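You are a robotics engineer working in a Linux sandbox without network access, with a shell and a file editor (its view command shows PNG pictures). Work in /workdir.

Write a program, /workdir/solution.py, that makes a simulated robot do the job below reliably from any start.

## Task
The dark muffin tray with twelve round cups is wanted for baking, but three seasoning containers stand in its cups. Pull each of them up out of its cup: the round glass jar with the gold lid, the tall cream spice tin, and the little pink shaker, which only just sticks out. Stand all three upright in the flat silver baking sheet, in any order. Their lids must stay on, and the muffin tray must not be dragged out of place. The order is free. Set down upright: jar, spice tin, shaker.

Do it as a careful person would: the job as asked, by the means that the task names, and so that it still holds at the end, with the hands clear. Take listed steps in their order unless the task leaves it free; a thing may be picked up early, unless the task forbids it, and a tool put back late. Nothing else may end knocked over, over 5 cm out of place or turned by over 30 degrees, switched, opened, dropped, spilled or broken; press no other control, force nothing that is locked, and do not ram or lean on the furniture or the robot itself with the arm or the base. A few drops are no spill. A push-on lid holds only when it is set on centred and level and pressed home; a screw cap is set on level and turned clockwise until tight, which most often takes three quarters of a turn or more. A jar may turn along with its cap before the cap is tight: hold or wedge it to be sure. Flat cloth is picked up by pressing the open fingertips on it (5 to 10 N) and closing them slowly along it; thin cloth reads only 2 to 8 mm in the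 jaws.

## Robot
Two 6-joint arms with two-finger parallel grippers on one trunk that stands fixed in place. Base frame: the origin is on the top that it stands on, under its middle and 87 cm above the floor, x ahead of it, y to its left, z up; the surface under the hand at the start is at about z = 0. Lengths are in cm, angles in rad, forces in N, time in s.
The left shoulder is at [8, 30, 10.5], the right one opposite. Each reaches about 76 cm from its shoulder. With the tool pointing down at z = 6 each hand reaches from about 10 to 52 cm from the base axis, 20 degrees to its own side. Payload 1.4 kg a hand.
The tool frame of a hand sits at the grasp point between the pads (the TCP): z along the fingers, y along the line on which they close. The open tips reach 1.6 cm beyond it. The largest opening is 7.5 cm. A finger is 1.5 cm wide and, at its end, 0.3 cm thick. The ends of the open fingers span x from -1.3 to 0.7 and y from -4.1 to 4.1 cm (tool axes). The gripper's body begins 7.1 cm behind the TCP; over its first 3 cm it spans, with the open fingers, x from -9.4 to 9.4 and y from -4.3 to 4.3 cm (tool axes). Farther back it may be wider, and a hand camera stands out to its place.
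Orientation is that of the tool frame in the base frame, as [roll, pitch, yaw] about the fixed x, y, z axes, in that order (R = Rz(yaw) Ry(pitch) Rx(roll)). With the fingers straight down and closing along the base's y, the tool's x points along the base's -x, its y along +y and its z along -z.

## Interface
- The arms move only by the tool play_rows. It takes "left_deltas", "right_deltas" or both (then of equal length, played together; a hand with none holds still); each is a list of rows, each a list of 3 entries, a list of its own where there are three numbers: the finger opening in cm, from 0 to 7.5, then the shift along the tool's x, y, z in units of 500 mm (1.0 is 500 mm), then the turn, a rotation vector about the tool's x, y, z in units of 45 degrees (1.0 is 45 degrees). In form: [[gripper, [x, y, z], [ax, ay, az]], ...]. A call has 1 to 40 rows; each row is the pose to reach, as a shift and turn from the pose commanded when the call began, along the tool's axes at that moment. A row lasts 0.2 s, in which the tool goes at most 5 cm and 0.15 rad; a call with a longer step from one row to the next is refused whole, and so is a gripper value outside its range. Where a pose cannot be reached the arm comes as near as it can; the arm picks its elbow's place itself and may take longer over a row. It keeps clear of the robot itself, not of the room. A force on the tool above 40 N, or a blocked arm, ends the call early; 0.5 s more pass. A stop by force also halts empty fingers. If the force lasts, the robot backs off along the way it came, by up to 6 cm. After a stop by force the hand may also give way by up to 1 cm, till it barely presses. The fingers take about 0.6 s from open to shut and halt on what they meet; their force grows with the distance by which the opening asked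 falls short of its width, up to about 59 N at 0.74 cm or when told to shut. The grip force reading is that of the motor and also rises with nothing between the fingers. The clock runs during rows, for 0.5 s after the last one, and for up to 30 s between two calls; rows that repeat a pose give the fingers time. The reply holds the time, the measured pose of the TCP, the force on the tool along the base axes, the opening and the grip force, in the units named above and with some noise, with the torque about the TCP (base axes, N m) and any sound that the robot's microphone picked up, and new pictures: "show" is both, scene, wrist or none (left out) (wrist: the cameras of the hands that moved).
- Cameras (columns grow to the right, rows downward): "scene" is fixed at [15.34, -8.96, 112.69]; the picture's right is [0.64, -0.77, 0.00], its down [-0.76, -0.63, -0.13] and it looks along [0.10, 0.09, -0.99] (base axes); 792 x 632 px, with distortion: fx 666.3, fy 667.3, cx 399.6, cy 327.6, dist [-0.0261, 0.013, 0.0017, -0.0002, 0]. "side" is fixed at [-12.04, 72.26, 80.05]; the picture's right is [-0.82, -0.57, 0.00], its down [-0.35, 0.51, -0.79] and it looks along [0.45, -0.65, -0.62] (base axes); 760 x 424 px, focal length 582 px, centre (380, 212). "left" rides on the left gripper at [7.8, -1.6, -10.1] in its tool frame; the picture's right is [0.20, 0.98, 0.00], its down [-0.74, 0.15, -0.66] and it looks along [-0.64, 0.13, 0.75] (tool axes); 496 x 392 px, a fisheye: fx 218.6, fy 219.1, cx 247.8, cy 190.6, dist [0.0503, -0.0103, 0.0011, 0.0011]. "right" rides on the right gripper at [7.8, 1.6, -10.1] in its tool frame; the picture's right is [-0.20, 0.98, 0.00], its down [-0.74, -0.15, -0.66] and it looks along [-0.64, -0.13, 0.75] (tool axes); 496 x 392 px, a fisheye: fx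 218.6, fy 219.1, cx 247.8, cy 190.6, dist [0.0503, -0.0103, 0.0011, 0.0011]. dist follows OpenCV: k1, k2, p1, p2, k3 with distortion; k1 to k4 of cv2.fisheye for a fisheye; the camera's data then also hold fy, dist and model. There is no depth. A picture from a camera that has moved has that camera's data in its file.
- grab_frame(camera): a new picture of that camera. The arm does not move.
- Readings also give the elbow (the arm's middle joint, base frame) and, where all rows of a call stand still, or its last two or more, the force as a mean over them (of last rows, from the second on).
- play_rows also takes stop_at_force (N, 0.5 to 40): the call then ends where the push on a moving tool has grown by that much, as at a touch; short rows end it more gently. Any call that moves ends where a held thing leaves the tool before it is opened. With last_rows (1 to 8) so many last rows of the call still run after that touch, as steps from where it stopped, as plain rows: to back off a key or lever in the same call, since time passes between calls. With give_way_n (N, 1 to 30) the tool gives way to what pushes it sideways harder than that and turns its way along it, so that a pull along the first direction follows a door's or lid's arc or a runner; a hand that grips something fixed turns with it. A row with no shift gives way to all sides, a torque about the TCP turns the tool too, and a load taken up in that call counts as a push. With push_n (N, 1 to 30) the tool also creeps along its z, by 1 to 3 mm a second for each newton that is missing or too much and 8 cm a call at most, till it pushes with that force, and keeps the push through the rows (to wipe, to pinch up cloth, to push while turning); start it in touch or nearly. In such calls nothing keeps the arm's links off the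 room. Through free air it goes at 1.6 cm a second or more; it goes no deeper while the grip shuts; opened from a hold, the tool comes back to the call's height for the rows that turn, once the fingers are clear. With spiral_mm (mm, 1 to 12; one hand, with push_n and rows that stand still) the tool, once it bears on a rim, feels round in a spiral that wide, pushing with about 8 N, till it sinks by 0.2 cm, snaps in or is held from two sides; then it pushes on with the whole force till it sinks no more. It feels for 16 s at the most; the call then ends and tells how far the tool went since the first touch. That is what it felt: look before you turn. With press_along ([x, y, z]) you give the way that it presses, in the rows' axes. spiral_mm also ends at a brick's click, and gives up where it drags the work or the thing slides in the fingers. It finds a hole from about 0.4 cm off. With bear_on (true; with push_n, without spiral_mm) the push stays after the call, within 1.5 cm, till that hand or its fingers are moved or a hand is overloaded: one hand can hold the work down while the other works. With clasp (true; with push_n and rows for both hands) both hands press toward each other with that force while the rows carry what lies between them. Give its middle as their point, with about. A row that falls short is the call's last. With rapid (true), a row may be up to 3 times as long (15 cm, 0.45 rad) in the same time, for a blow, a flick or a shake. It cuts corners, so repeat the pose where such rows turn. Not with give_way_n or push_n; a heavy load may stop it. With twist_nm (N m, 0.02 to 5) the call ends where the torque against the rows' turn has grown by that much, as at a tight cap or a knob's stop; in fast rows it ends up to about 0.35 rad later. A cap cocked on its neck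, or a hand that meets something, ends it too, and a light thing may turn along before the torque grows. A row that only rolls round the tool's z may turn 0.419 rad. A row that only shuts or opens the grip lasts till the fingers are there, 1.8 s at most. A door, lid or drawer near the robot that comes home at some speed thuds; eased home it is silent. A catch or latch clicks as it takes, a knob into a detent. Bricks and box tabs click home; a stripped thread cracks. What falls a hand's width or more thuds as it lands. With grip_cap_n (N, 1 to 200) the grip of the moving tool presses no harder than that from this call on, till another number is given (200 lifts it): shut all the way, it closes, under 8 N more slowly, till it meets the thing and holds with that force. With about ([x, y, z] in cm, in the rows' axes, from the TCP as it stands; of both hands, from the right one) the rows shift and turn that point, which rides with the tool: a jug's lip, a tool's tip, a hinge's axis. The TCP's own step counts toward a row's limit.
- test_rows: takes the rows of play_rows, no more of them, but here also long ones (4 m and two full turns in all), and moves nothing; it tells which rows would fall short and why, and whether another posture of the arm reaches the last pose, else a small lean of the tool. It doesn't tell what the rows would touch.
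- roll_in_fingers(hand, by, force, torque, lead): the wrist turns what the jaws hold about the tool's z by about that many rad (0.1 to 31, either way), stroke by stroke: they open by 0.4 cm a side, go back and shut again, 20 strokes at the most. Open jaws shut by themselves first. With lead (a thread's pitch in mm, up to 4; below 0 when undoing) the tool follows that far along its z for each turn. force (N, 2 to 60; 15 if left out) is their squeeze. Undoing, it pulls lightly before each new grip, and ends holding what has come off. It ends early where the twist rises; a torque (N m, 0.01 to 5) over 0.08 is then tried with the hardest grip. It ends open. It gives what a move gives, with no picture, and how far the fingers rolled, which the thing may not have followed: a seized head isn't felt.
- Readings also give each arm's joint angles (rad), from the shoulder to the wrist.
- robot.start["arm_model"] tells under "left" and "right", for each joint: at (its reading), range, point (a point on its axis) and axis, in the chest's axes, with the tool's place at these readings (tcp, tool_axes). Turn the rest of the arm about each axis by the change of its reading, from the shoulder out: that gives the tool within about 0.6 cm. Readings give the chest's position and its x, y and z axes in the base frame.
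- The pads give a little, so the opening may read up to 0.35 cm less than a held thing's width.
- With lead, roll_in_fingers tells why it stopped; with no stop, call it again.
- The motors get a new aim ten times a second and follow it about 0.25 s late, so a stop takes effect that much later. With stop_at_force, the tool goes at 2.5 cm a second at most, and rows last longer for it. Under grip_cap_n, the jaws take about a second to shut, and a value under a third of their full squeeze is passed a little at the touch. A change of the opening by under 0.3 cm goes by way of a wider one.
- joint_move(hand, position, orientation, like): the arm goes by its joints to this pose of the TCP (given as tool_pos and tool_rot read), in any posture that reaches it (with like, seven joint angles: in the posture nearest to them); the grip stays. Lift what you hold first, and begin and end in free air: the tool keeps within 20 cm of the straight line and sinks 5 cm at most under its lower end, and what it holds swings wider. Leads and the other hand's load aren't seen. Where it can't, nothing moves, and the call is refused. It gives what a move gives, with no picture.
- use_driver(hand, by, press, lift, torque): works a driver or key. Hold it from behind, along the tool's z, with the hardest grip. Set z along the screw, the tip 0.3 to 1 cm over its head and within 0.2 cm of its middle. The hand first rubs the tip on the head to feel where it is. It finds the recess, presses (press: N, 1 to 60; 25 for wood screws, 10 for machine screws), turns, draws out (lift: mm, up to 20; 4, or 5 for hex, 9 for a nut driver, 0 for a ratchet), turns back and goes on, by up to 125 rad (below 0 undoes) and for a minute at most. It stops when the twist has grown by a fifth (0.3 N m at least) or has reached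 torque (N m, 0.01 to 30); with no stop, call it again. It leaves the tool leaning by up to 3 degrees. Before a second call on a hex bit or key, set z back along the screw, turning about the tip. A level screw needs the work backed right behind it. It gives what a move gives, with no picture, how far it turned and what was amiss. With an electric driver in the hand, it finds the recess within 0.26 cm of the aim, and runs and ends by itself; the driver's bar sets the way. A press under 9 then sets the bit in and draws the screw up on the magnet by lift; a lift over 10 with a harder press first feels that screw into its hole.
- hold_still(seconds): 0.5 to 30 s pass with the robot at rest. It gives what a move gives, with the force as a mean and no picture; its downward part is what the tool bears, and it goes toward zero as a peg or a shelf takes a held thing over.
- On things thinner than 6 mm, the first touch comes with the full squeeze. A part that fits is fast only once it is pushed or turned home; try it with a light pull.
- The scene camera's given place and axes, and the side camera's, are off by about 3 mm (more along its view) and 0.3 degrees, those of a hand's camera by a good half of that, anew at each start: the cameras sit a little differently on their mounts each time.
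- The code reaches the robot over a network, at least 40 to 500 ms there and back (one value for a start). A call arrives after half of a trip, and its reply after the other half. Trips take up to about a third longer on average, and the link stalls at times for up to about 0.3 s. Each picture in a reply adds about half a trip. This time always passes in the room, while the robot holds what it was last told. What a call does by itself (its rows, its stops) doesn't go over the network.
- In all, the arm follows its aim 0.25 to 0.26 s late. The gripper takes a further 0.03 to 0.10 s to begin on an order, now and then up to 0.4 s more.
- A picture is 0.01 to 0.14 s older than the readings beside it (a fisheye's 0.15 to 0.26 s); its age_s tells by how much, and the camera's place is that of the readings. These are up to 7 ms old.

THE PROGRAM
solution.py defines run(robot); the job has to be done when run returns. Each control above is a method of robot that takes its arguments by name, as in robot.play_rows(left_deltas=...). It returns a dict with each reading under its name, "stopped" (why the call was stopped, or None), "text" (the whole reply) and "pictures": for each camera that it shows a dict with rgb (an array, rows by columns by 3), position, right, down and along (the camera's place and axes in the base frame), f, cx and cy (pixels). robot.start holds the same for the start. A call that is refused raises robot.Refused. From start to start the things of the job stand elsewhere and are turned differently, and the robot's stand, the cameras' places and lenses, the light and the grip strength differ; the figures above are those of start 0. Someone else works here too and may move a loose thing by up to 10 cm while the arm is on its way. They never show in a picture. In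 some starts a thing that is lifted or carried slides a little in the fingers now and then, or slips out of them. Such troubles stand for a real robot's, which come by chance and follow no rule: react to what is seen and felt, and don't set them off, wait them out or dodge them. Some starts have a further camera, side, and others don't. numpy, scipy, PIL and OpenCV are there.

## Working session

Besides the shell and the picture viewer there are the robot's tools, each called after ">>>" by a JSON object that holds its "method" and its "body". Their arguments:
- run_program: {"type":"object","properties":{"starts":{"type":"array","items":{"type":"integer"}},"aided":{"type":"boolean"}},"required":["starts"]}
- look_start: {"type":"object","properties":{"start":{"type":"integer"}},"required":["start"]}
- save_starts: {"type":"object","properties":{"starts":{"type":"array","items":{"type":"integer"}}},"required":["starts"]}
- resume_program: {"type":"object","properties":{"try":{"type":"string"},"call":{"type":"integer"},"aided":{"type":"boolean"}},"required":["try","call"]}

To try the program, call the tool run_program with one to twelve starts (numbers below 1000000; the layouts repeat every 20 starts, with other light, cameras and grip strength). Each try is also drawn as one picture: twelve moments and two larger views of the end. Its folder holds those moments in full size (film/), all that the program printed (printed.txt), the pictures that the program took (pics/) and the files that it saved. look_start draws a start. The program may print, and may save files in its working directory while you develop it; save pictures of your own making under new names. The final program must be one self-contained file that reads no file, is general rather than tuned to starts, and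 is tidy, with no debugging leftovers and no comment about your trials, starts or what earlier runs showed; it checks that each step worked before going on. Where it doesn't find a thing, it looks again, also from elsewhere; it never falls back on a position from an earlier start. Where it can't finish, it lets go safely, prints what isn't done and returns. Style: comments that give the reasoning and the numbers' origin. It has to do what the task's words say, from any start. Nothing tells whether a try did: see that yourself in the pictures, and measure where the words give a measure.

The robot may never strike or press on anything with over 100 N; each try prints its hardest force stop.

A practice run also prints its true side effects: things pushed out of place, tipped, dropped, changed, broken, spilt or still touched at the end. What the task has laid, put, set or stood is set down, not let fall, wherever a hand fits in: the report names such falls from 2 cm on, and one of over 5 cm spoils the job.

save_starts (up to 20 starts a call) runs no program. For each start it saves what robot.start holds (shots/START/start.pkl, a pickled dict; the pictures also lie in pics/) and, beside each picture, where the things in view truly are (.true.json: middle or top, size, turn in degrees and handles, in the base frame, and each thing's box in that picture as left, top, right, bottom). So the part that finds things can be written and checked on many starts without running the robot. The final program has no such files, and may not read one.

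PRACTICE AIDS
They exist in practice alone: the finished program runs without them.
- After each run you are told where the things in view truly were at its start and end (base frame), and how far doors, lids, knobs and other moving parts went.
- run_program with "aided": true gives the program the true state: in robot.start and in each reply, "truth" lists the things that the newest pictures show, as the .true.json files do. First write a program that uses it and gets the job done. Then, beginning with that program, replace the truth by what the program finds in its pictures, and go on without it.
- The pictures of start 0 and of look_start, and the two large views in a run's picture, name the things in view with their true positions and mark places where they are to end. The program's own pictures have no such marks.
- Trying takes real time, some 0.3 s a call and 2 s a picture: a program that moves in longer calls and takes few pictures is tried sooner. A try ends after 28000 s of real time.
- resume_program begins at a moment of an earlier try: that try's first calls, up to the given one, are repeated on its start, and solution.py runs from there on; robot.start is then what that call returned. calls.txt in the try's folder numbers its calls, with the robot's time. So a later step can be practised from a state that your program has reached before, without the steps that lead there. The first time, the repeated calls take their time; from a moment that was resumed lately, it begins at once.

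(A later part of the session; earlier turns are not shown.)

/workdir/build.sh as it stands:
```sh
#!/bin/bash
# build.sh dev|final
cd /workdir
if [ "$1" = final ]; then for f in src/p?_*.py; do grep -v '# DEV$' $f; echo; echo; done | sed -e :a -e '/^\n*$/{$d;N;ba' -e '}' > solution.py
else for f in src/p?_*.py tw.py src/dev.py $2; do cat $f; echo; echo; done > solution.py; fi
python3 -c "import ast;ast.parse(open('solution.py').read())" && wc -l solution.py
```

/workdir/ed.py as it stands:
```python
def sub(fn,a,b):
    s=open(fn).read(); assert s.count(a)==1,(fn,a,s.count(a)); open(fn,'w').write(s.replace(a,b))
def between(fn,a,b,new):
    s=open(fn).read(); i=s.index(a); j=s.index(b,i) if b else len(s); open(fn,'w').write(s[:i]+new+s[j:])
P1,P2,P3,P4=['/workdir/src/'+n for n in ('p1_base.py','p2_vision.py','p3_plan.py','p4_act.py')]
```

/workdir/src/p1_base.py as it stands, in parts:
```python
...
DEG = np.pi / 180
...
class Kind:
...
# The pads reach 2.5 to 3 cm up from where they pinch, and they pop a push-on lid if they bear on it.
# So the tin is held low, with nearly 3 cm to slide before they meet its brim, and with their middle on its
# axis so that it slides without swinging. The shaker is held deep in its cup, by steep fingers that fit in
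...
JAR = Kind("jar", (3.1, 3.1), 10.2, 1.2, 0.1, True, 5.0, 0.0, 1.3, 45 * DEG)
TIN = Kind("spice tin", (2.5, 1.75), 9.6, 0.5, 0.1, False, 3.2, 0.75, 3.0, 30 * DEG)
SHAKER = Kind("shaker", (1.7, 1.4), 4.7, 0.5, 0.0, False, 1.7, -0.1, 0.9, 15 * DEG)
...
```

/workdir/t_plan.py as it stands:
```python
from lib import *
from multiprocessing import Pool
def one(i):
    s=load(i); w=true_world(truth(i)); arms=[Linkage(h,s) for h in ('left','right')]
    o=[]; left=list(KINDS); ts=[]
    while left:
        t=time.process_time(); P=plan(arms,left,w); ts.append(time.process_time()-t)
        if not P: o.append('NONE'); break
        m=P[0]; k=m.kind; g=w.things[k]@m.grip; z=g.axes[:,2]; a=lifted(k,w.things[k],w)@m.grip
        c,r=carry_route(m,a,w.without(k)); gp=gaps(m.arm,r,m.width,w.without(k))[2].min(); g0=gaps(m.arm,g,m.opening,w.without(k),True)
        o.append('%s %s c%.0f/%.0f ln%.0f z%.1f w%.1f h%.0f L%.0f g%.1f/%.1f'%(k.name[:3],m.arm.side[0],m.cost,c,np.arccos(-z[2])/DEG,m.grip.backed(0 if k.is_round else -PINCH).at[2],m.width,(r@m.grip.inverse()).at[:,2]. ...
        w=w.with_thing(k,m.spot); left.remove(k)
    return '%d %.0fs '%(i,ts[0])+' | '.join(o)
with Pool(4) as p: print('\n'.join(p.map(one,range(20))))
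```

```bash
cd /workdir && cat src/p3_plan.py
```

```text
# ------------------------------------------------------------------ planning

RESERVE = 0.7        # of reach, kept for the corrections that the hand's camera will ask for
TIGHT = 0.8          # least gap to anything that is not to be touched
ROOMY = 4.0          # gaps under this count against a plan
LOOK_BACK = 10.0     # the hand looks at a thing from this far back, with its tips still clear of it
HOVER = 0.7          # a thing on its side is let go this high, as pressing it down would pop its lid
LID_ROOM = 2.2       # pinched nearer to its lid than this, a thing often has the lid popped by the pads
# Under a carried thing: room to slide a little in the fingers, but no height to fall from. The tin slides
# by up to 2.5 cm, and gets the most room because its corners would hook into a cup and drag the tray.
CLEARANCE = {JAR: 2.3, TIN: 3.3, SHAKER: 2.3}


def gaps(arm, tool, opening, world, fingers_low=False):
    """For tool poses: the reserve of reach, the wrist's yaw, and the least gap round arm and hand.

    With fingers_low the fingers may come close to the ground, and into a cup as they do round the shaker.
    """
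    reserve, yaw, joints = arm.solve(arm.as_read(tool))
    links, link_radii = arm.arm_balls(joints)
    hand, fingers = arm.hand_balls(), arm.finger_balls(opening)
    centres = np.concatenate([links, tool.place(np.concatenate([hand, fingers])[:, :3])], -2)
    radii = np.concatenate([link_radii, hand[:, 3], fingers[:, 3]])
    ground = from_ground(world, centres) + 0.5       # heights are better known than places
    if fingers_low:
        # Brushing a cup's wall by a millimetre or two does no harm: it only centres the soft arm.
        corners = tool.place(finger_corners(opening - 0.3).reshape(-1, 3))
        clear = (corners[..., 2] - ground_height(world, corners)).min(-1) > 0.35
        ground[..., -len(fingers):] = np.where(clear, np.inf, 0)[..., None]
    gap = np.minimum(from_things(world, centres), ground)
    gap[..., len(link_radii):] = np.minimum(gap[..., len(link_radii):], from_robot(arm, centres[..., len(link_radii):, :]))
    return reserve, yaw, (gap - radii).min(-1)


def from_robot(arm, points):
    mast = np.hypot(points[..., 0], points[..., 1]) - MAST_RADIUS
    mount = np.hypot(points[..., 0] - arm.base[0], np.abs(points[..., 1]) - abs(arm.base[1])) - SHOULDER_RADIUS
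    return np.minimum(mast, mount)


def strain(reserve, yaw, gap=ROOMY):
    """Cost of a pose: infinite where it won't do, and growing as reach or room run out."""
    cost = 0.4 * np.maximum(ROOMY - gap, 0) ** 2 + 0.5 * np.maximum(3 - reserve, 0) ** 2 + 3 * yaw ** 2
    return np.where((reserve > RESERVE) & (gap > TIGHT), cost, np.inf)


def lift_needed(kind, points, world):
    """How far a thing with these points has to rise to be carried clear of the tray and the sheet's rim."""
    top = np.where(outside(world.tray.local(points), TRAY_HALF) < 2, TRAY_TOP, SHEET_TOP)
    return np.maximum(top + CLEARANCE[kind] - points[..., 2], 0).max(-1)


def lifted(kind, pose, world):
    return pose.shifted(UP * lift_needed(kind, pose.place(skin(kind)), world)[..., None])


def station_cost(arm, kind, poses, grips, opening, world):
    """Cost of holding a thing in these poses, of coming or leaving along the fingers, and of lifting it."""
    tool = poses @ grips
    stations = [tool, tool.backed(LOOK_BACK / 2), tool.backed(LOOK_BACK), lifted(kind, poses, world) @ grips]
    return np.max([strain(*gaps(arm, station, opening, world, fingers_low=True)) for station in stations], 0)


def arc(arm, start, goal, share, bulges):
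    """Tool poses at shares of the way round the arm's base; a row for each outward bulge in the middle."""
    swing = share * wrap(arm.bearing(goal.at) - arm.bearing(start.at))
    bearing = arm.bearing(start.at) + swing
    distance = (arm.distance(start.at) * (1 - share) + arm.distance(goal.at) * share
                + np.outer(bulges, np.sin(np.pi * share)))
    at = np.stack([arm.base[0] + distance * np.cos(bearing), arm.base[1] + distance * np.sin(bearing),
                   0 * distance + start.at[2] * (1 - share) + goal.at[2] * share], -1)
    # The hand swings round with the arm; only what is left of its turn is spread over the way.
    rest = turn_between(start.axes, about_z(-swing[-1]) @ goal.axes)
    return Pose(at, np.broadcast_to(about_z(swing) @ turned(share[:, None] * rest) @ start.axes, at.shape + (3,)))


def route(arm, start, goal, opening, world, held=None):
    """The cost of the lowest and shortest roomy way between two tool poses, and that way or None.

    `held` is the move whose thing the hand carries.
    """
    share = np.linspace(0, 1, 41)
    ways = arc(arm, start, goal, np.clip((share - 0.06) / 0.88, 0, 1), (0, -5, 5, -10, 10, -16, -24))
    if held:
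        needed = ways.at[..., 2] + lift_needed(held.kind, ways.place(held.load), world)
        needed = np.where(needed > ways.at[..., 2], needed, 0)
        smooth = uniform_filter1d(maximum_filter1d(np.maximum(needed, ways.at[..., 2].min()), 5), 5, mode="nearest")
        ways.at[:, 1:-1, 2] = np.maximum(ways.at[..., 2], smooth)[:, 1:-1]
    best_cost, best = np.inf, None
    for rise, ramp in [(0, 1), *itertools.product((2, 4, 7, 10, 14), (0.06, 0.3))]:
        rise_cost = rise * (1.0 if held else 0.3)
        if rise_cost + 0.1 * np.linalg.norm(goal.at - start.at) >= best_cost:
            break
        raised = np.clip(np.minimum(share, 1 - share) / ramp, 0, 1)
        way = ways.shifted(UP * (raised * np.maximum(min(start.at[2], goal.at[2]) + rise - ways.at[..., 2], 0))[..., None])
        reserve, _, gap = gaps(arm, way, opening, world)
        if held:
            points = way.place(held.load)
            gap = np.minimum(gap, np.minimum(from_things(world, points), from_robot(arm, points)).min(-1))
        cost = (0.1 * np.linalg.norm(np.diff(way.at, axis=1), axis=2).sum(1) + rise_cost
                + 1.5 * np.maximum(ROOMY - gap.min(1), 0) ** 2 + 2 * np.mean(np.maximum(ROOMY - gap, 0) ** 2, 1))
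        # A way may begin in a tight place, as long as it gets no tighter.
        cost[(reserve.min(1) < min(RESERVE / 2, reserve[0, 0] - 0.1)) | (gap.min(1) < min(TIGHT, gap[0, 0] - 0.1))] = np.inf
        if cost.min() < best_cost:
            best_cost, best = cost.min(), way[cost.argmin()]
    return best_cost, best


@dataclass
class Move:
    """How one thing gets from where it is to its spot."""
    cost: float
    kind: Kind
    arm: Linkage
    width: float       # of the thing between the jaws
    grip: Pose         # the tool, in the thing's frame
    spot: Pose = None  # the thing, set down
    interim: bool = False      # whether the spot may be off the sheet

    @property
    def only_turns(self):
        return tilt_of(self.spot) > STANDS

    @property
    def opening(self):
        return min(self.width + self.kind.play, FULL_OPENING)

    @property
    def parting(self):
        """The jaws open wider to let go, as the relieved arm springs aside by up to half a centimetre."""
        return min(self.opening + 1, FULL_OPENING)

    @property
    def safe_lean(self):
        """It would topple once its middle passes over its foot's edge; two thirds of that lean are safe."""
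        return 2 / 3 * np.arctan2(sum(self.kind.half) - self.width / 2, self.kind.height / 2)

    @property
    def load(self):
        """Points on the thing, in tool axes."""
        return self.grip.inverse().place(skin(self.kind))


def grasps(arm, kind, world):
    """Ways for this arm to take hold of a thing, the easiest first, as moves that have no spot yet.

    The jaws close across the thing's axis. On a standing thing the fingers lean outward: pointing
    straight down, a hand reaches neither far nor high enough. A toppled thing is taken aslant from its
    lid's end, so that the hand comes from above both while it lies and once it stands.
    """
    pose = world.things[kind]
    if tilt_of(pose) < STANDS:
        rows = itertools.product(np.arange(10, 61, 5) * DEG, (0, 0.3, 0.6, 1.2), (0,))
    else:       # pinched a little over its axis, it leaves the fingertips more room over the ground
        rows = itertools.product(np.r_[-110:-19:10, 20:111:10] * DEG, (-0.3, 0.3, 0.9), (0, 0.6))
    lean, higher, shorter = np.array(list(rows)).T
    heading = np.arange(0, 360, 15 if kind.is_round else 90) * DEG
    widths = 2 * np.where(np.abs(np.cos(heading)) > 0.5, kind.half[1], kind.half[0])
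    hold, short = kind.hold + higher, (kind.short + shorter) * np.sign(lean)
    pinches = UP * hold[:, None, None] - short[:, None, None] * about_z(heading)[..., 0]
    grips = leaning(pinches, heading, lean[:, None]).backed(0 if kind.is_round else PINCH)   # the jar needs the pads' middle
    cost = 25 * (np.abs(lean) - kind.lean) ** 2 + 12 * higher + 3 * shorter
    cost += 60 * np.maximum(hold + LID_ROOM - (kind.height - kind.lid), 0)
    # The narrow way round leaves the jaws more play and gives the pads the broad faces.
    cost = cost[:, None] + 8 * (widths - widths.min())
    for tried in arm.tried:       # if the thing is still there, that grip came to nothing, and a different one may do better
        apart = tried.inverse() @ pose @ grips
        cost += 8 * (np.linalg.norm(apart.at, axis=-1) < 3) * (apart.axes[..., 2, 2] > np.cos(12 * DEG))
    for width in set(widths):
        opening = min(width + kind.play, FULL_OPENING)
        cost[:, widths == width] += station_cost(arm, kind, pose, grips[:, widths == width], opening, world.without(kind))
    moves = [Move(cost[row, column], kind, arm, widths[column], grips[row, column])
             for row, column in enumerate(cost.argmin(1)) if np.isfinite(cost[row, column])]
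    return sorted(moves, key=lambda move: move.cost)


def beyond_counter(world, places):
    """How far places lie outside the ground that is sure to be counter: under the robot, under the
    middles of the sheet and the tray, and so also between them."""
    sure = cv2.convexHull(np.float32([world.sheet.at[:2], world.tray.at[:2], (0, 40), (0, -40)]))
    return np.array([max(-cv2.pointPolygonTest(sure, (float(x), float(y)), True), 0) for x, y, _ in places])


def sheet_spots(kind, world):
    """Places for a thing's foot on the sheet, at least 2 cm from its wall, and what speaks against each."""
    room = np.array(SHEET_FLOOR_HALF) - np.hypot(*kind.half) / (np.sqrt(2) if kind.is_round else 1) - 2.0
    grid = np.array([(u, v, SHEET_FLOOR) for u in np.linspace(-room[0], room[0], 13)
                     for v in np.linspace(-room[1], room[1], 7)])
    spots = world.sheet.place(grid)
    # The sheet may jut over the counter's edge, and weight out there would tip it.
    return spots, 0.5 * np.maximum(2.5 + outside(grid, room), 0) ** 2 + 0.1 * beyond_counter(world, spots) ** 2


def interim_spots(kind, world):
    """Places to leave a thing for a new grip: on the tray between four cups, and on the counter.

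    A cup centres the round jar too; the tin would come down on a narrow ledge there and tip.
    """
    on_tray = [(u, v, TRAY_TOP) for u in (-8, 0, 8) for v in (-8.25 / 2, 8.25 / 2)]
    on_tray += [(u, v, CUP_SEAT) for u, v in CUPS if kind.is_round]
    counter = np.array(list(itertools.product(range(12, 61, 4), range(-48, 49, 4), [0.0])))
    margin = np.minimum(outside(world.tray.local(counter), TRAY_HALF), outside(world.sheet.local(counter), SHEET_HALF))
    free = (margin > max(kind.half) + 2) & (beyond_counter(world, counter) == 0)
    return np.concatenate([world.tray.place(np.array(on_tray)), counter[free]])


def spots_for(kind, world, near, interim):
    """Free places to stand a thing on, and their costs. With `interim` being near counts most, on the sheet or not."""
    spots, cost = sheet_spots(kind, world)
    if interim:
        more = interim_spots(kind, world)
        spots, cost = np.concatenate([spots, more]), np.append(cost, np.full(len(more), 6.0))
    apart = from_things(world, spots + UP * 2) - max(kind.half)
    cost += 0.3 * np.maximum(7 - apart, 0) ** 2 + (0.6 if interim else 0.1) * np.linalg.norm(spots - near, axis=1)
    return spots[apart > 2.5], cost[apart > 2.5]


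def releases(move, spots, spot_cost, world, askew=0.0, count=4):
    """The move with each of the few best of these spots. The thing may lean by `askew` along the jaws."""
    pointing = np.arctan2(move.grip.axes[1, 2], move.grip.axes[0, 2])
    yaws = move.arm.bearing(spots)[:, None] - pointing + np.arange(0, 360, 15) * DEG
    poses = standing(*spots.T[..., None], yaws) @ Pose(np.zeros(3), turned(move.grip.axes[:, 1] * askew))
    cost = spot_cost[:, None] + 0 * yaws
    # Reach alone is quick to tell, so only the best by that get the full check.
    quick = cost + strain(*move.arm.solve(poses @ move.grip)[:2])
    picks = np.unravel_index(np.argsort(quick, axis=None)[:250], quick.shape)
    poses = poses[picks]
    cost = cost[picks] + station_cost(move.arm, move.kind, poses, move.grip, move.parting, world)
    found = []
    while len(found) < count and np.isfinite(cost).any():
        found.append(replace(move, cost=move.cost + cost.min(), spot=poses[cost.argmin()]))
        cost[np.linalg.norm(poses.at - found[-1].spot.at, axis=1) < 5] = np.inf
    return found


def carry_route(move, start, world):
    """The cost of carrying the thing from the tool pose `start` to over its spot, and the way."""
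    return route(move.arm, start, lifted(move.kind, move.spot, world) @ move.grip, move.width, world, move)


def with_routes(moves, pose, world, tries=6):
    """The first few of these moves, for a thing at `pose`, that have a way between; the easiest first."""
    found = []
    for move in sorted(moves, key=lambda move: move.cost):
        cost = carry_route(move, lifted(move.kind, pose, world) @ move.grip, world)[0]
        cost += move.cost - 0.1 * np.linalg.norm(move.spot.at - pose.at)      # the distance was in it already
        if np.isfinite(cost):
            found.append(replace(move, cost=cost))
        if len(found) == tries:
            break
    return sorted(found, key=lambda move: move.cost)


def moves_for(arms, kind, world, interim=False):
    """Ways for one arm to stand a thing on the sheet, or with `interim` near it, each on another spot."""
    pose, others, moves, distinct = world.things[kind], world.without(kind), [], []
    spots = spots_for(kind, others, world.sheet.at if interim else pose.at, interim)
    for grasp in sorted((grasp for arm in arms for grasp in grasps(arm, kind, world)), key=lambda move: move.cost):
        if len(moves) < 16:
            moves += releases(replace(grasp, interim=interim), *spots, others)
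    for move in with_routes(moves, pose, others):
        if all(np.linalg.norm(move.spot.at - better.spot.at) > 5 for better in distinct):
            distinct.append(move)
    return distinct


def turning_moves(arm, kind, world):
    """For a toppled thing that can't be stood up as it lies: ways to lay it down anew, with its lid more toward the arm."""
    pose, others, moves = world.things[kind], world.without(kind), []
    spots, cost = spots_for(kind, others, pose.at, interim=True)
    foot_way = arm.bearing(spots)[:, None] + np.arange(-90, 91, 15) * DEG
    turns = about_z(foot_way - np.arctan2(-pose.axes[1, 2], -pose.axes[0, 2]))
    poses = let_down(kind, Pose(spots[:, None], turns @ pose.axes), others)
    # The hand should then get at it aslant from its lid's end. The wrist's roll may be too short to get there in one go.
    aslant = leaning(poses.backed(-kind.hold).at + UP, foot_way, 45 * DEG)
    cost = cost[:, None] + np.minimum(station_cost(arm, kind, poses, poses.inverse() @ aslant, FULL_OPENING, others), 50)
    points = poses.place(skin(kind))
    roomy_and_level = (from_things(others, points).min(-1) > 3) & (np.ptp(ground_height(others, points), axis=-1) < 0.1)
    poses, cost = poses[roomy_and_level], cost[roomy_and_level]
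    for grasp in grasps(arm, kind, world)[:12] if len(cost) else ():
        total = grasp.cost + cost + station_cost(arm, kind, poses, grasp.grip, grasp.parting, others)
        if np.isfinite(total).any():
            moves.append(replace(grasp, cost=total.min(), spot=poses[total.argmin()].shifted(UP * HOVER), interim=True))
    return with_routes(moves, pose, others)


def plan(arms, kinds, world, choices=3):
    """Moves for these things, in the order that gets most of them done, and that most easily.

    A few spots are weighed for the first, as the one that is easiest for it may be in the way of the rest.
    """
    options = [[]]
    for kind in kinds:
        rest = [k for k in kinds if k is not kind]
        for move in moves_for(arms, kind, world)[:choices]:
            # Fingers in the shaker's cup may nudge the tray, on which the tin stands none too firmly.
            move.cost += 4 * (kind is SHAKER and TIN in rest)
            options.append([move] + plan(arms, rest, world.with_thing(kind, move.spot), 1))
    return min(options, key=lambda moves: (-len(moves), sum(m.cost for m in moves)))
```

```bash
cd /workdir && cat src/p4_act.py
```

```text
# ------------------------------------------------------------------ moving a hand

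GRIP = 60.0          # glass, tin and hard plastic bear the full squeeze; a cap makes the jaws close slowly
BRISK, STEADY, GENTLE = 3.5, 2.5, 1.0      # cm a row: empty in the open, carrying, and close to things
FEELER = 0.4         # a step when feeling for a surface; friction would swallow a shorter one


class Trouble(Exception):
    """A step did not turn out as planned."""


@contextmanager
def going_on():
    """Report a trouble, and go on after the block."""
    try:
        yield
    except Trouble as trouble:
        print(f"Trouble: {trouble}.")


class Hand:
    def __init__(self, robot, side):
        self.robot, self.side, self.reply = robot, side, robot.start
        self.arm = Linkage(side, robot.start)
        self.order = FULL_OPENING      # what the jaws are told
        self.parked = self.heard_pop = False

    @property
    def read(self):
        return tool_reading(self.reply, self.side)

    @property
    def pose(self):
        return self.arm.as_true(self.read)

    @property
    def opening(self):
        return self.reply[f"{self.side}_opening"]

    @property
    def borne(self):
        """The upward force on the tool."""
        return self.reply[f"{self.side}_contact_force"][2]

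    def holds(self):
        """Whether there is something between the jaws. A grip that has gone slack is shut again first."""
        if self.order == 0 and self.reply[f"{self.side}_gripper_force"] < GRIP / 3:
            self.set_jaws(0)
        return self.order == 0 and self.opening > 1.5

    def play(self, goals, **options):
        """A row for each goal, given as it should read. The rows count from where the tool was last
        told to be, so taking them from where it is makes up for the sag of the soft joints."""
        steps = self.read.inverse() @ goals
        turns = Rotation.from_matrix(steps.axes).as_rotvec() / (45 * DEG)
        rows = [[float(self.order), (shift / 50).tolist(), turn.tolist()] for shift, turn in zip(steps.at, turns)]
        try:
            self.reply = self.robot.play_rows(**{f"{self.side}_deltas": rows}, **options)
        except self.robot.Refused as refusal:
            raise Trouble(f"a move was refused: {refusal}")
        dev_step(self, goals[-1])  # DEV
        self.parked, heard = False, str(self.reply.get("heard"))
        if "pop" in heard or "snap" in heard:       # a lid pops as it comes loose, and snaps as it goes home
            self.heard_pop = heard.rfind("pop") > heard.rfind("snap")
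        if self.reply["stopped"]:
            raise Trouble(f"the {self.side} hand was stopped: {self.reply['stopped']}")

    def follow(self, way, pace):
        """Go to a pose, or along many, easing in and out."""
        now = self.pose
        at = np.concatenate([[now.at], way.at.reshape(-1, 3)])
        axes = Rotation.from_matrix(np.concatenate([[now.axes], way.axes.reshape(-1, 3, 3)]))
        # A row may go 5 cm or turn 0.15 rad, so a radian counts as 35 cm.
        lengths = np.maximum(np.linalg.norm(np.diff(at, axis=0), axis=1), 35 * (axes[:-1].inv() * axes[1:]).magnitude())
        run = np.concatenate([[0], np.cumsum(lengths + 1e-6)])
        share = np.linspace(0, 1, int(1.4 * run[-1] / pace) + 3)[1:]
        marks = np.minimum(share - 0.4 * np.sin(2 * np.pi * share) / (2 * np.pi), 1) * run[-1]
        goals = self.arm.as_read(Pose(np.stack([np.interp(marks, run, at[:, k]) for k in range(3)], -1),
                                      Slerp(run, axes)(marks).as_matrix()))
        while len(goals.at):
            self.play(goals[:40])
            # A row that is out of reach ends the call, but those after it may well be in reach again.
            nearest = np.linalg.norm(goals.at[:40] - self.read.at, axis=1).argmin()
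            goals = goals[nearest + 1 if "out of reach" in self.reply["text"] else 40:]
        if np.linalg.norm(self.pose.at - at[-1]) > 3:
            raise Trouble(f"the {self.side} hand fell short of its goal")

    def approach(self, goal, pace):
        """Go to a pose low down that should be free. Friction alone reads as a push of 6 N at most."""
        self.follow(goal, pace)
        if self.borne > 12:
            raise Trouble(f"the {self.side} hand has come down on something")

    def step_down(self):
        """One feeling step, with a row of rest after it. Tells how far the tool sank."""
        before = self.read
        self.play(before[None][[0, 0, 0]].shifted(np.outer((0.5, 1, 1), -UP * FEELER)))
        return before.at[2] - self.read.at[2]

    def feel_down(self, depth):
        """Step down, by `depth` at most, till the tool or its load bears on something. Tells whether it does.

        Where the arm is stiff a touch shows as force, and where it is soft as a step that comes short.
        A millimetre short counts as a newton; friction alone brings the two to less than 3.
        """
        forces = [self.borne]
        for _ in range(round(depth / FEELER)):
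            short = FEELER - self.step_down()
            if self.borne - np.median(forces) + 10 * short > 4:
                return True
            forces.append(self.borne)
        return False

    def set_jaws(self, opening):
        self.order = opening
        self.play(self.read[None][[0] * 6], grip_cap_n=GRIP)

    def picture(self, mask_fingers=True):
        picture = Picture(self.robot.grab_frame(camera=self.side)["pictures"][self.side])
        cover_own_hand(picture, self.read, self.opening if mask_fingers else None)
        picture.pose = self.pose @ self.read.inverse() @ picture.pose
        return picture

    def look(self, world):
        """A picture whose place is put right by the tray or the sheet in it. The arm learns from that too."""
        picture, before = self.picture(), self.pose
        terms = self.arm.error_terms(self.read)
        spread = np.sqrt(np.diag(terms @ self.arm.doubt @ terms.T)) + (0.2, 0.2, 0.2, 0.01, 0.01, 0.01)
        match = match_flats(picture, world, before.at, spread)
        if match:
            true = match.motion.inverse() @ before
            error = np.append(true.at - before.at, turn_between(before.axes, true.axes))
            dev('look', '%.2f' % match.support, np.round(error[:3], 2), np.round(error[3:] / DEG, 1))  # DEV
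            self.arm.learn(self.read, error, match.information)
            picture.pose = self.pose @ before.inverse() @ picture.pose
        else:  # DEV
            dev('look FAILED')  # DEV
        return picture


def out_from(arm, bearing, distance, z, lean):
    """Tool poses at a bearing and a distance from the arm's base, leaning outward."""
    bearing, distance, z = np.broadcast_arrays(bearing, distance, z)
    return leaning(np.append(arm.base, 0) + distance[..., None] * about_z(bearing)[..., 0] + z[..., None] * UP, bearing, lean)


def legs(way, longest):
    """A way cut into pieces of about the same length."""
    run = np.cumsum(np.linalg.norm(np.diff(way.at, axis=0, prepend=way.at[:1]), axis=1))
    piece = np.floor(run / (run[-1] + 1e-6) * np.ceil(run[-1] / longest))
    return [way[piece == number] for number in np.unique(piece)]


# ------------------------------------------------------------------ the job

HIGH = 23.0          # a hand up here is well clear of the tallest container, which ends at 13.2
ATTEMPTS = 5         # at each thing
# A thing that has slid down in the fingers would drag, so the hand looks at it after this much of the way.
# The heavy jar slides farthest, and the light shaker hardly at all.
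LEG = {JAR: 10.0, TIN: 12.0, SHAKER: 25.0}
# Pinched higher than this, a thing would be held by its lid after one more slide, so it is gripped anew.
HIGHEST_PINCH = {JAR: 6.4, TIN: 8.2, SHAKER: 3.3}


def is_done(kind, world):
    """Whether a thing stands upright, wholly on the sheet's floor."""
    pose = world.things[kind]
    return tilt_of(pose) < 8 * DEG and outside(world.sheet.local(pose.place(skin(kind)[:8])), SHEET_FLOOR_HALF).max() < 0.3


class Job:
    def __init__(self, robot):
        self.robot = robot
        self.hands = {side: Hand(robot, side) for side in ("left", "right")}
        self.world = World(NOWHERE, NOWHERE)
        self.unseen, self.loose_lids = set(KINDS), set()
        self.first_scene = None

    # -------------------------------------------------------------- moving an empty hand

    def travel(self, hand, goal):
        way = route(hand.arm, hand.pose, goal, FULL_OPENING, self.world)[1]
        if way is None:
            raise Trouble(f"the {hand.side} hand has no free way")
        hand.follow(way, BRISK)

    def travel_high(self, hand, goal):
        """Go to a pose up high. While something is unaccounted for, only the way by straight up is sure to be free."""
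        arm, now = hand.arm, hand.pose
        way = None if self.unseen else route(arm, now, goal, FULL_OPENING, self.world)[1]
        raised = out_from(arm, arm.bearing(now.at), min(arm.distance(now.at), 45), HIGH, 40 * DEG)
        hand.follow(way or arc(arm, raised, goal, np.linspace(0, 1, 20), [0])[0], BRISK)

    def park(self, but=None):
        """Swing the arms out to their sides, out of each other's way and of the scene camera's."""
        for hand in self.hands.values():
            if hand is not but and not hand.parked:
                self.travel_high(hand, out_from(hand.arm, hand.arm.sign * 80 * DEG, 28.0, HIGH, 40 * DEG))
                hand.parked = True

    def overlook(self, hand, place):
        """Look down on a place with a hand's camera, which sees best some 15 cm beyond the hand."""
        arm = hand.arm
        self.park(but=hand)
        distance, lean = (grid.ravel() for grid in np.meshgrid(np.arange(20, 47, 2), np.arange(15, 46, 5) * DEG))
        poses = out_from(arm, np.clip(arm.bearing(place), -60 * DEG, 60 * DEG), distance, HIGH, lean)
        reserve, yaw, gap = gaps(arm, poses, FULL_OPENING, self.world)
        cost = strain(reserve - 2, yaw, gap - 2) + 0.1 * np.abs(arm.distance(place) - 15 - distance) + 5 * lean
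        if np.isfinite(cost).any():
            self.travel_high(hand, poses[cost.argmin()])
        return hand.look(self.world)

    # -------------------------------------------------------------- looking

    def fixed_picture(self, camera="scene"):
        picture = Picture(self.robot.grab_frame(camera=camera)["pictures"][camera])
        for hand in self.hands.values():
            cover_arm(picture, hand.arm, hand.pose)
        return picture

    def other_views(self, place):
        """Pictures from one viewpoint after another: of this place from close by, and then of the whole counter."""
        hands = sorted(self.hands.values(), key=lambda hand: hand.arm.distance(place))
        yield self.overlook(hands[0], place)
        if "side" in self.robot.start["pictures"]:
            side = self.fixed_picture("side")
            match = match_flats(side, self.world, self.world.tray.at, (0.6, 0.6, 0.4, 0.006, 0.006, 0.006))
            side.pose = match.motion.inverse() @ side.pose if match else side.pose
            yield side
        for hand in hands:
            for y in (0, 25, 50):
                yield self.overlook(hand, np.array([35.0, hand.arm.sign * y, 0]))
                if y == 0:
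                    yield self.fixed_picture()      # the arm is no longer over what it may have hidden

    def follow_flats(self, pictures):
        """Find the tray and the sheet anew. Tells whether both were seen, and whether either has moved."""
        old = self.world
        tray = find_flat(pictures, TRAY_OUTLINE, old.tray)
        sheet = find_flat(pictures, SHEET_OUTLINE, old.sheet, tray or old.tray)
        self.world = old.with_flats(tray or old.tray, sheet or old.sheet)
        moved = not (close_to(old.tray, self.world.tray, 0.8, 2 * DEG) and close_to(old.sheet, self.world.sheet, 0.8, 2 * DEG))
        return bool(tray and sheet), moved

    def locate(self, kind, scene):
        """Find a thing. The view from afar will do only if it shows it clearly, in a cup or where it was set down."""
        fit = find_thing([scene], kind, self.world, thorough=False)
        dev('quick', kind.name, 'q %.2f' % fit.quality, np.round(fit.pose.at, 1), dev_error(self, kind, fit.pose))  # DEV
        lost = kind in self.unseen and kind in self.world.things
        if lost or fit.quality < SURE or tilt_of(fit.pose) > STANDS:
            self.unseen.add(kind)
            for picture in self.other_views(find_thing([scene], kind, self.world).pose.at):
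                fit = find_thing([scene, picture], kind, self.world)
                dev('close', kind.name, 'q %.2f' % fit.quality, np.round(fit.pose.at, 1), dev_error(self, kind, fit.pose))  # DEV
                if fit.quality > LIKELY:
                    break
        if fit.quality > LIKELY:
            self.world.things[kind] = fit.pose
            self.unseen.discard(kind)

    def survey(self):
        """Find everything, from as many places as that takes. The scene camera's picture sets the measure."""
        self.park()
        scene = self.fixed_picture()
        scene.earlier, self.first_scene = self.first_scene, self.first_scene or scene
        pictures = itertools.chain([scene], self.other_views(np.array([35.0, 0, 0])))
        if not any(self.follow_flats(so_far)[0] for so_far in itertools.accumulate([picture] for picture in pictures)):
            raise Trouble("the muffin tray or the baking sheet is nowhere to be seen")
        for kind in sorted(KINDS, key=lambda kind: kind in self.unseen):       # lest a lost one be taken for another
            self.locate(kind, scene)
        dev_world(self)  # DEV

    # -------------------------------------------------------------- taking

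    def take(self, hand, move):
        """Close in on a thing, looking twice on the way, and grip it."""
        kind = move.kind
        self.park(but=hand)
        hand.order = move.opening
        hand.arm.tried.append(self.world.things[kind] @ move.grip)
        dev_tag('pre')  # DEV
        self.travel(hand, (self.world.things[kind] @ move.grip).backed(LOOK_BACK))
        scene = self.fixed_picture()
        if self.follow_flats([scene])[1]:
            raise Trouble("the tray or the sheet has been moved")
        for back in (5.5, 1.0):
            picture, guess = hand.look(self.world), self.world.things[kind]
            spread = (0.3, 0.3, 0.1, 0.03, 0.03, 0.06) if tilt_of(guess) < STANDS else (0.4, 0.4, 0.3, 0.06, 0.06, 0.06)
            fit = refine([scene, picture], kind, guess, self.world, spread)
            dev('thing', 'q %.2f' % fit.quality, dev_error(self, kind, fit.pose))  # DEV
            if fit.quality < LIKELY / 2:
                self.unseen.add(kind)
                raise Trouble(f"the {kind.name} is not where it was")
            pose = self.world.things[kind] = fit.pose
            dev_tag('mid' if back > 2 else 'in')  # DEV
            hand.approach((pose @ move.grip).backed(back), 1.5 if back > 2 else GENTLE)
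        hand.approach(pose @ move.grip, GENTLE / 2)
        dev_tag('grip')  # DEV
        hand.set_jaws(0)
        # The pads give, so the opening reads up to 0.35 cm less than the width.
        if not (hand.holds() and move.width - 0.8 < hand.opening < move.width + 0.7):
            raise Trouble(f"the jaws closed to {hand.opening:.1f} cm on the {kind.name}")

    def check_hold(self, hand, move):
        """Bring the move's grip up to date, for the thing may have slid or swung in the fingers."""
        if not hand.holds():
            raise Trouble(f"the {move.kind.name} has slipped out")
        tool = hand.pose
        pose = pose_in_hand(hand.picture(mask_fingers=False), move.kind, tool, tool @ move.grip.inverse(), self.world)
        self.world.things[move.kind], move.grip = pose, pose.inverse() @ tool
        dev('held', np.round(move.grip.at, 1), 'tilt %d' % (tilt_of(pose) / DEG), dev_error(self, move.kind, pose))  # DEV

    # -------------------------------------------------------------- carrying and setting down

    def way_to_spot(self, hand, move):
        """The way to over the move's spot. It gets another if that no longer suits the grip or the sheet."""
        others, pose = self.world.without(move.kind), hand.pose @ move.grip.inverse()
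        if move.spot and (move.only_turns or
                          np.isfinite(station_cost(hand.arm, move.kind, move.spot, move.grip, move.parting, others))):
            way = carry_route(move, hand.pose, others)[1]
            if way:
                return way
        spots = spots_for(move.kind, others, pose.at, move.interim)
        # Where the arm can't hold it quite upright, a little lean will do: it rocks back onto its foot.
        for share in (0, -0.4, 0.4, -0.7, 0.7):
            for found in with_routes(releases(replace(move, cost=0), *spots, others, share * move.safe_lean), pose, others):
                move.spot, way = found.spot, carry_route(found, hand.pose, others)[1]
                dev('new spot', np.round(move.spot.at, 1), share)  # DEV
                if way:
                    return way
        raise Trouble(f"there is no way to stand the {move.kind.name} down")

    def keeps_its_place(self, hand, move, way, pace):
        """Take the held thing along a way, leg by leg, for as long as it stays put in the fingers."""
        kind, grip = move.kind, move.grip
        for leg in legs(way, LEG[kind]):
            hand.follow(leg, pace)
            self.check_hold(hand, move)
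            if not move.interim and move.grip.backed(-PINCH).at[2] > HIGHEST_PINCH[kind]:
                raise Trouble(f"the {kind.name} has slid down too far to be carried on")
            if not close_to(grip, move.grip, 0.8, 7 * DEG):
                return False
        return True

    def carry(self, hand, move):
        """Lift the held thing straight up, take it to just over its spot, and see that the sheet is still there."""
        for _ in range(6):
            dev_tag('lift')  # DEV
            rise = lift_needed(move.kind, hand.pose.place(move.load), self.world)
            if rise > 0.7 and not self.keeps_its_place(hand, move, hand.pose.shifted(UP * rise)[None], GENTLE):
                continue
            dev_tag('carry')  # DEV
            if self.keeps_its_place(hand, move, self.way_to_spot(hand, move), STEADY):
                if not self.follow_flats([self.fixed_picture()])[1]:
                    return
                move.spot = None
        raise Trouble(f"the {move.kind.name} does not come to rest over its spot")

    def lower(self, hand, move):
        """Lower the held thing onto its spot. The hand keeps its attitude, which is known to be in reach."""
        dev_tag('down')  # DEV
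        pose = hand.pose @ move.grip.inverse()
        # The hand's height and the thing's place in it are each known to about 0.6 cm.
        hand.follow(hand.pose.shifted(middle_of(move.kind, move.spot).at + UP * 1.6 - middle_of(move.kind, pose).at), GENTLE)
        if not hand.feel_down(4.8):
            raise Trouble(f"the {move.kind.name} does not touch down")

    def stand(self, hand, move):
        """Bring the held thing to its spot, and let go once it is sure to stay upright."""
        for _ in range(3):
            self.carry(hand, move)
            self.lower(hand, move)
            self.check_hold(hand, move)
            pose, ground = self.world.things[move.kind], move.spot.at[2]
            if tilt_of(pose) < move.safe_lean and pose.place(skin(move.kind))[:, 2].min() < ground + 1.6:
                self.world.things[move.kind] = standing(*pose.at[:2], ground, pose.yaw)
                hand.set_jaws(move.parting)
                return
        raise Trouble(f"the {move.kind.name} keeps coming down askew")

    def stand_nearby(self, hand, move):
        move.spot, move.interim = None, True
        self.check_hold(hand, move)
        self.stand(hand, move)

    def lay_down(self, hand, move):
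        """Bring the thing as it is to just over whatever is below, so that it does not fall."""
        pose = hand.pose @ move.grip.inverse()
        rest = let_down(move.kind, middle_of(move.kind, pose), self.world)
        hand.follow(hand.pose.shifted(rest.at + UP * HOVER - pose.at), GENTLE)

    def press_lid(self, hand, kind):
        """Press a lid that has popped home again, with the shut fingertips."""
        dev_tag('press')  # DEV
        pose = self.world.things[kind]
        tips = leaning(pose.at + UP * (kind.height + 3), hand.arm.bearing(pose.at), np.arange(15, 61, 5) * DEG)
        tools = tips.backed(FINGER_TIPS)
        cost = strain(*gaps(hand.arm, tools, FULL_OPENING, self.world)) + 0.5 * np.arange(len(tools.at))
        if tilt_of(pose) > STANDS or not np.isfinite(cost).any():
            raise Trouble(f"the lid of the {kind.name} can't be pressed")
        hand.order, above = FULL_OPENING, tools[cost.argmin()]
        self.travel(hand, above)
        hand.set_jaws(0)
        hand.feel_down(3.6)
        for _ in range(4):       # it goes home at about 12 N
            if hand.heard_pop and hand.borne < 16:
                hand.step_down()
        hand.follow(above, GENTLE)
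        hand.set_jaws(FULL_OPENING)

    # -------------------------------------------------------------- all of it

    def transfer(self, move):
        """One attempt at one thing. Whatever comes of it, the hand ends empty and clear of it."""
        hand, kind = self.hands[move.arm.side], move.kind
        dev('==', kind.name, hand.side, 'lean %d' % (np.arccos(-(self.world.things[kind] @ move.grip).axes[2, 2]) / DEG), 'w', move.width, 'interim' * move.interim)  # DEV
        hand.heard_pop = kind in self.loose_lids
        with going_on():
            self.take(hand, move)
            steps = (self.carry,) if move.only_turns else (self.stand, self.stand_nearby)
            for step in (*steps, self.lay_down):
                with going_on():
                    if hand.holds():
                        step(hand, move)
        with going_on():
            dev_tag('back')  # DEV
            close_by = hand.order == 0 or from_thing(kind, self.world.things[kind], hand.pose.at) < 4
            if hand.order == 0:
                self.unseen.add(kind)
                self.world.things[kind] = hand.pose @ move.grip.inverse()      # where to look for it first
                hand.set_jaws(move.opening)
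            if close_by:
                hand.follow(hand.pose.backed(LOOK_BACK), 1.5)
            if hand.heard_pop:
                self.press_lid(hand, kind)
        self.loose_lids = self.loose_lids | {kind} if hand.heard_pop else self.loose_lids - {kind}

    def next_move(self, kinds):
        """The first move of the best plan. A thing that no arm can take all the way goes part of it, or is turned round."""
        arms = [hand.arm for hand in self.hands.values()]
        moves = plan(arms, kinds, self.world)
        moves = moves or [move for kind in kinds for move in moves_for(arms, kind, self.world, interim=True)]
        toppled = [kind for kind in kinds if tilt_of(self.world.things[kind]) > STANDS]
        moves = moves or sorted((move for kind in toppled for arm in arms for move in turning_moves(arm, kind, self.world)),
                                key=lambda move: move.cost)
        return moves[0] if moves else None

    def left_to_do(self):
        return [kind for kind in KINDS if kind in self.unseen or not is_done(kind, self.world)]

    def work(self):
        dev_tag('survey')  # DEV
        self.survey()
        # A hand is up to 2 cm and 6 degrees from where it reads. A look at the tray tells by how much.
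        for hand in self.hands.values():
            dev_tag('over')  # DEV
            with going_on():
                self.overlook(hand, self.world.tray.at)
        attempts = dict.fromkeys(KINDS, 0)
        while move := self.next_move([k for k in self.left_to_do() if k not in self.unseen and attempts[k] < ATTEMPTS]):
            attempts[move.kind] += 1
            self.transfer(move)
            dev_tag('survey')  # DEV
            with going_on():
                self.park()
            self.survey()
        self.park()


def run(robot):
    robot = dev_begin(robot)  # DEV
    job = Job(robot)
    try:
        job.work()
    except Trouble as trouble:
        print(f"Giving up: {trouble}.")
    except Exception:  # DEV
        dev_crash()  # DEV
    for kind in job.left_to_do():
        print(f"Not done: the {kind.name} " + ("is not to be found." if kind in job.unseen else "does not stand on the baking sheet."))
    for kind in job.loose_lids:
        print(f"Not done: the lid of the {kind.name} has come loose.")
    dev_end(job)  # DEV
```

```bash
cd /workdir && export OMP_NUM_THREADS=1 && cp -r src keep/src_029 && python - <<'E'
from ed import *
sub(P1,'TIN = Kind("spice tin", (2.5, 1.75), 9.6, 0.5, 0.1, False, 3.2, 0.75, 3.0, 30 * DEG)','TIN = Kind("spice tin", (2.5, 1.75), 9.6, 0.5, 0.1, False, 2.4, 0.75, 3.0, 30 * DEG)')
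sub(P1,'with nearly 3 cm to slide before','with 3 cm to slide before')
E
./build.sh dev && (time python t_plan.py) 2>&1 | tail -40
```

```text
1813 solution.py
0 26s jar l c11/11 ln44 z5.0 w6.2 h8 L66 g5.4/6.1 | sha l c8/3 ln15 z1.7 w2.8 h6 L33 g5.9/3.8 | spi r c5/4 ln30 z2.4 w3.5 h7 L40 g6.2/5.5
1 23s spi l c15/6 ln50 z2.4 w3.5 h7 L62 g1.6/4.3 | jar l c7/5 ln44 z5.0 w6.2 h6 L43 g5.4/4.5 | sha l c4/3 ln15 z1.7 w2.8 h6 L33 g5.9/3.8
2 17s spi l c4/3 ln30 z2.4 w3.5 h7 L34 g7.2/5.4 | jar r c6/4 ln42 z5.0 w6.2 h6 L44 g3.3/4.7 | sha r c9/3 ln15 z1.7 w2.8 h6 L23 g5.9/3.7
3 20s spi l c7/5 ln30 z2.4 w3.5 h7 L54 g5.1/4.7 | jar l c7/5 ln39 z5.0 w6.2 h6 L46 g3.9/3.9 | sha l c10/5 ln10 z1.7 w2.8 h6 L45 g6.8/3.7
4 19s jar r c4/3 ln37 z5.0 w6.2 h6 L32 g7.8/6.1 | spi r c8/4 ln35 z2.4 w3.5 h7 L38 g5.1/5.0 | sha l c18/15 ln20 z1.7 w2.8 h14 L41 g5.0/3.7
5 16s sha r c11/3 ln15 z1.7 w2.8 h6 L25 g2.6/3.7 | jar l c5/5 ln44 z5.0 w6.2 h6 L50 g5.1/5.5 | spi r c6/5 ln35 z2.4 w3.5 h7 L46 g5.1/5.4
6 26s jar l c5/4 ln43 z5.0 w6.2 h6 L38 g5.2/5.4 | spi r c9/5 ln35 z2.4 w3.5 h7 L50 g5.1/5.6 | sha l c8/2 ln20 z1.7 w2.8 h6 L22 g5.0/3.8
7 18s jar l c12/11 ln44 z5.0 w6.2 h8 L51 g5.1/6.6 | spi r c11/4 ln35 z2.4 w3.5 h7 L41 g5.1/5.6 | sha l c6/4 ln20 z1.7 w2.8 h6 L34 g5.0/3.5
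8 23s jar l c4/4 ln43 z5.0 w6.2 h6 L36 g5.2/5.6 | spi r c17/8 ln40 z2.4 w3.5 h7 L49 g4.0/4.4 | sha l c9/5 ln25 z1.7 w2.8 h6 L45 g4.0/3.8
9 21s jar r c6/5 ln42 z5.0 w6.2 h6 L47 g3.3/6.0 | spi l c8/5 ln40 z2.4 w3.5 h7 L46 g5.8/5.6 | sha r c9/3 ln15 z1.7 w2.8 h6 L28 g5.9/3.8
10 16s spi l c6/5 ln30 z2.4 w3.5 h7 L50 g5.1/4.4 | jar l c9/6 ln32 z5.0 w6.2 h6 L64 g5.3/4.3 | sha l c5/2 ln10 z1.7 w2.8 h6 L19 g6.8/3.8
11 14s sha r c8/3 ln15 z1.7 w2.8 h6 L25 g2.6/3.7 | jar l c5/4 ln44 z5.0 w6.2 h6 L38 g5.7/4.4 | spi r c11/10 ln30 z2.4 w3.5 h9 L57 g6.2/5.5
12 17s jar r c3/3 ln42 z5.0 w6.2 h6 L33 g7.8/6.5 | spi r c8/4 ln40 z2.4 w3.5 h7 L42 g4.0/4.6 | sha r c6/2 ln25 z1.7 w2.8 h6 L17 g4.0/3.8
13 13s jar l c8/7 ln50 z5.0 w6.2 h6 L55 g3.6/4.3 | spi r c4/4 ln30 z2.4 w3.5 h7 L36 g6.2/5.5 | sha r c7/2 ln20 z1.7 w2.8 h6 L17 g5.0/3.8
14 21s jar l c11/11 ln39 z5.0 w6.2 h8 L50 g5.5/6.5 | spi r c10/4 ln45 z2.4 w3.5 h7 L40 g2.8/4.1 | sha l c6/4 ln15 z1.7 w2.8 h6 L37 g5.9/3.8
15 16s sha r c8/3 ln15 z1.7 w2.8 h6 L31 g2.6/3.7 | jar l c5/5 ln39 z5.0 w6.2 h6 L45 g4.7/5.3 | spi r c8/4 ln30 z2.4 w3.5 h7 L39 g6.2/5.5
16 18s jar r c4/4 ln37 z5.0 w6.2 h6 L37 g7.8/6.3 | spi r c9/4 ln30 z2.4 w3.5 h7 L39 g6.2/5.5 | sha l c7/3 ln15 z1.7 w2.8 h6 L24 g5.9/3.8
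17 13s spi l c10/8 ln25 z2.4 w3.5 h9 L40 g5.1/5.1 | jar r c7/5 ln46 z5.0 w6.2 h6 L53 g3.2/3.8 | sha r c6/4 ln25 z1.7 w2.8 h6 L30 g4.0/3.3
18 24s jar r c4/4 ln42 z5.0 w6.2 h6 L38 g7.8/6.6 | spi r c13/5 ln30 z2.4 w3.5 h7 L43 g6.2/5.2 | sha l c5/3 ln15 z1.7 w2.8 h6 L33 g5.9/3.8
19 16s jar l c6/6 ln44 z5.0 w6.2 h6 L42 g5.1/4.1 | spi r c8/4 ln35 z2.4 w3.5 h7 L36 g5.1/5.1 | sha l c9/7 ln25 z1.7 w2.8 h6 L42 g4.0/2.8

real	3m54.038s
user	7m20.214s
sys	0m6.643s
```

```bash
cd /workdir && cat rs.py t_pop.py build.sh | head -120
```

```text
import sys,glob,re
for d in sorted(glob.glob('runs/%s_*'%sys.argv[1]),key=lambda d:int(d.split('start')[1])):
    o=''
    for l in open(d+'/detail.txt'):
        if '==' in l: w=l.split('==')[1].replace('spice ','').split(); o+=' | %s %s%s'%(w[0][:3],w[1][0],w[3])
        elif ' held [' in l:
            m=re.search(r'held \[(.*?)\] tilt (\d+)(?:.*\(tilt (\d+))?',l); o+=' %s:%s/%s'%(m[1].split()[2],m[2],m[3] or '')
        elif '!!' in l: o+=' !!'+l.split('!!')[1].strip()[:70]
        elif 'UNSEEN' in l: o+=' UNSEEN'
    print(d[9:],o)
import sys,glob,re,pickle
for d in sorted(sum((glob.glob('runs/%s_*'%p) for p in sys.argv[1:]),[])):
    try: L=pickle.load(open(d+'/log.pkl','rb'))
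    except Exception: continue
    heard={i:e[2].get('heard') for i,e in enumerate(L) if e[2].get('heard')}
    segs=[]
    for l in open(d+'/detail.txt'):
        if '==' in l: segs.append([int(l.split()[0]),l.split('==')[1].replace('spice ','').split(),[]])
        elif ' held [' in l: segs[-1][2].append(re.search(r'held \[(.*?)\]',l)[1].split()[2])
    for j,s in enumerate(segs):
        end=segs[j+1][0] if j+1<len(segs) else 1e9
        h=['%s@%s'%(v,L[i][3]) for i,v in heard.items() if s[0]<i<=end]
        if h or (s[1][0]=='shaker' and s[2] and (max(map(float,s[2]))>2.85)): print(d[5:],s[1][0],'lean',s[1][3],'w',s[1][5],' '.join(s[2]),*h)
#!/bin/bash
# build.sh dev|final
cd /workdir
if [ "$1" = final ]; then for f in src/p?_*.py; do grep -v '# DEV$' $f; echo; echo; done | sed -e :a -e '/^\n*$/{$d;N;ba' -e '}' > solution.py
else for f in src/p?_*.py tw.py src/dev.py $2; do cat $f; echo; echo; done > solution.py; fi
python3 -c "import ast;ast.parse(open('solution.py').read())" && wc -l solution.py
```

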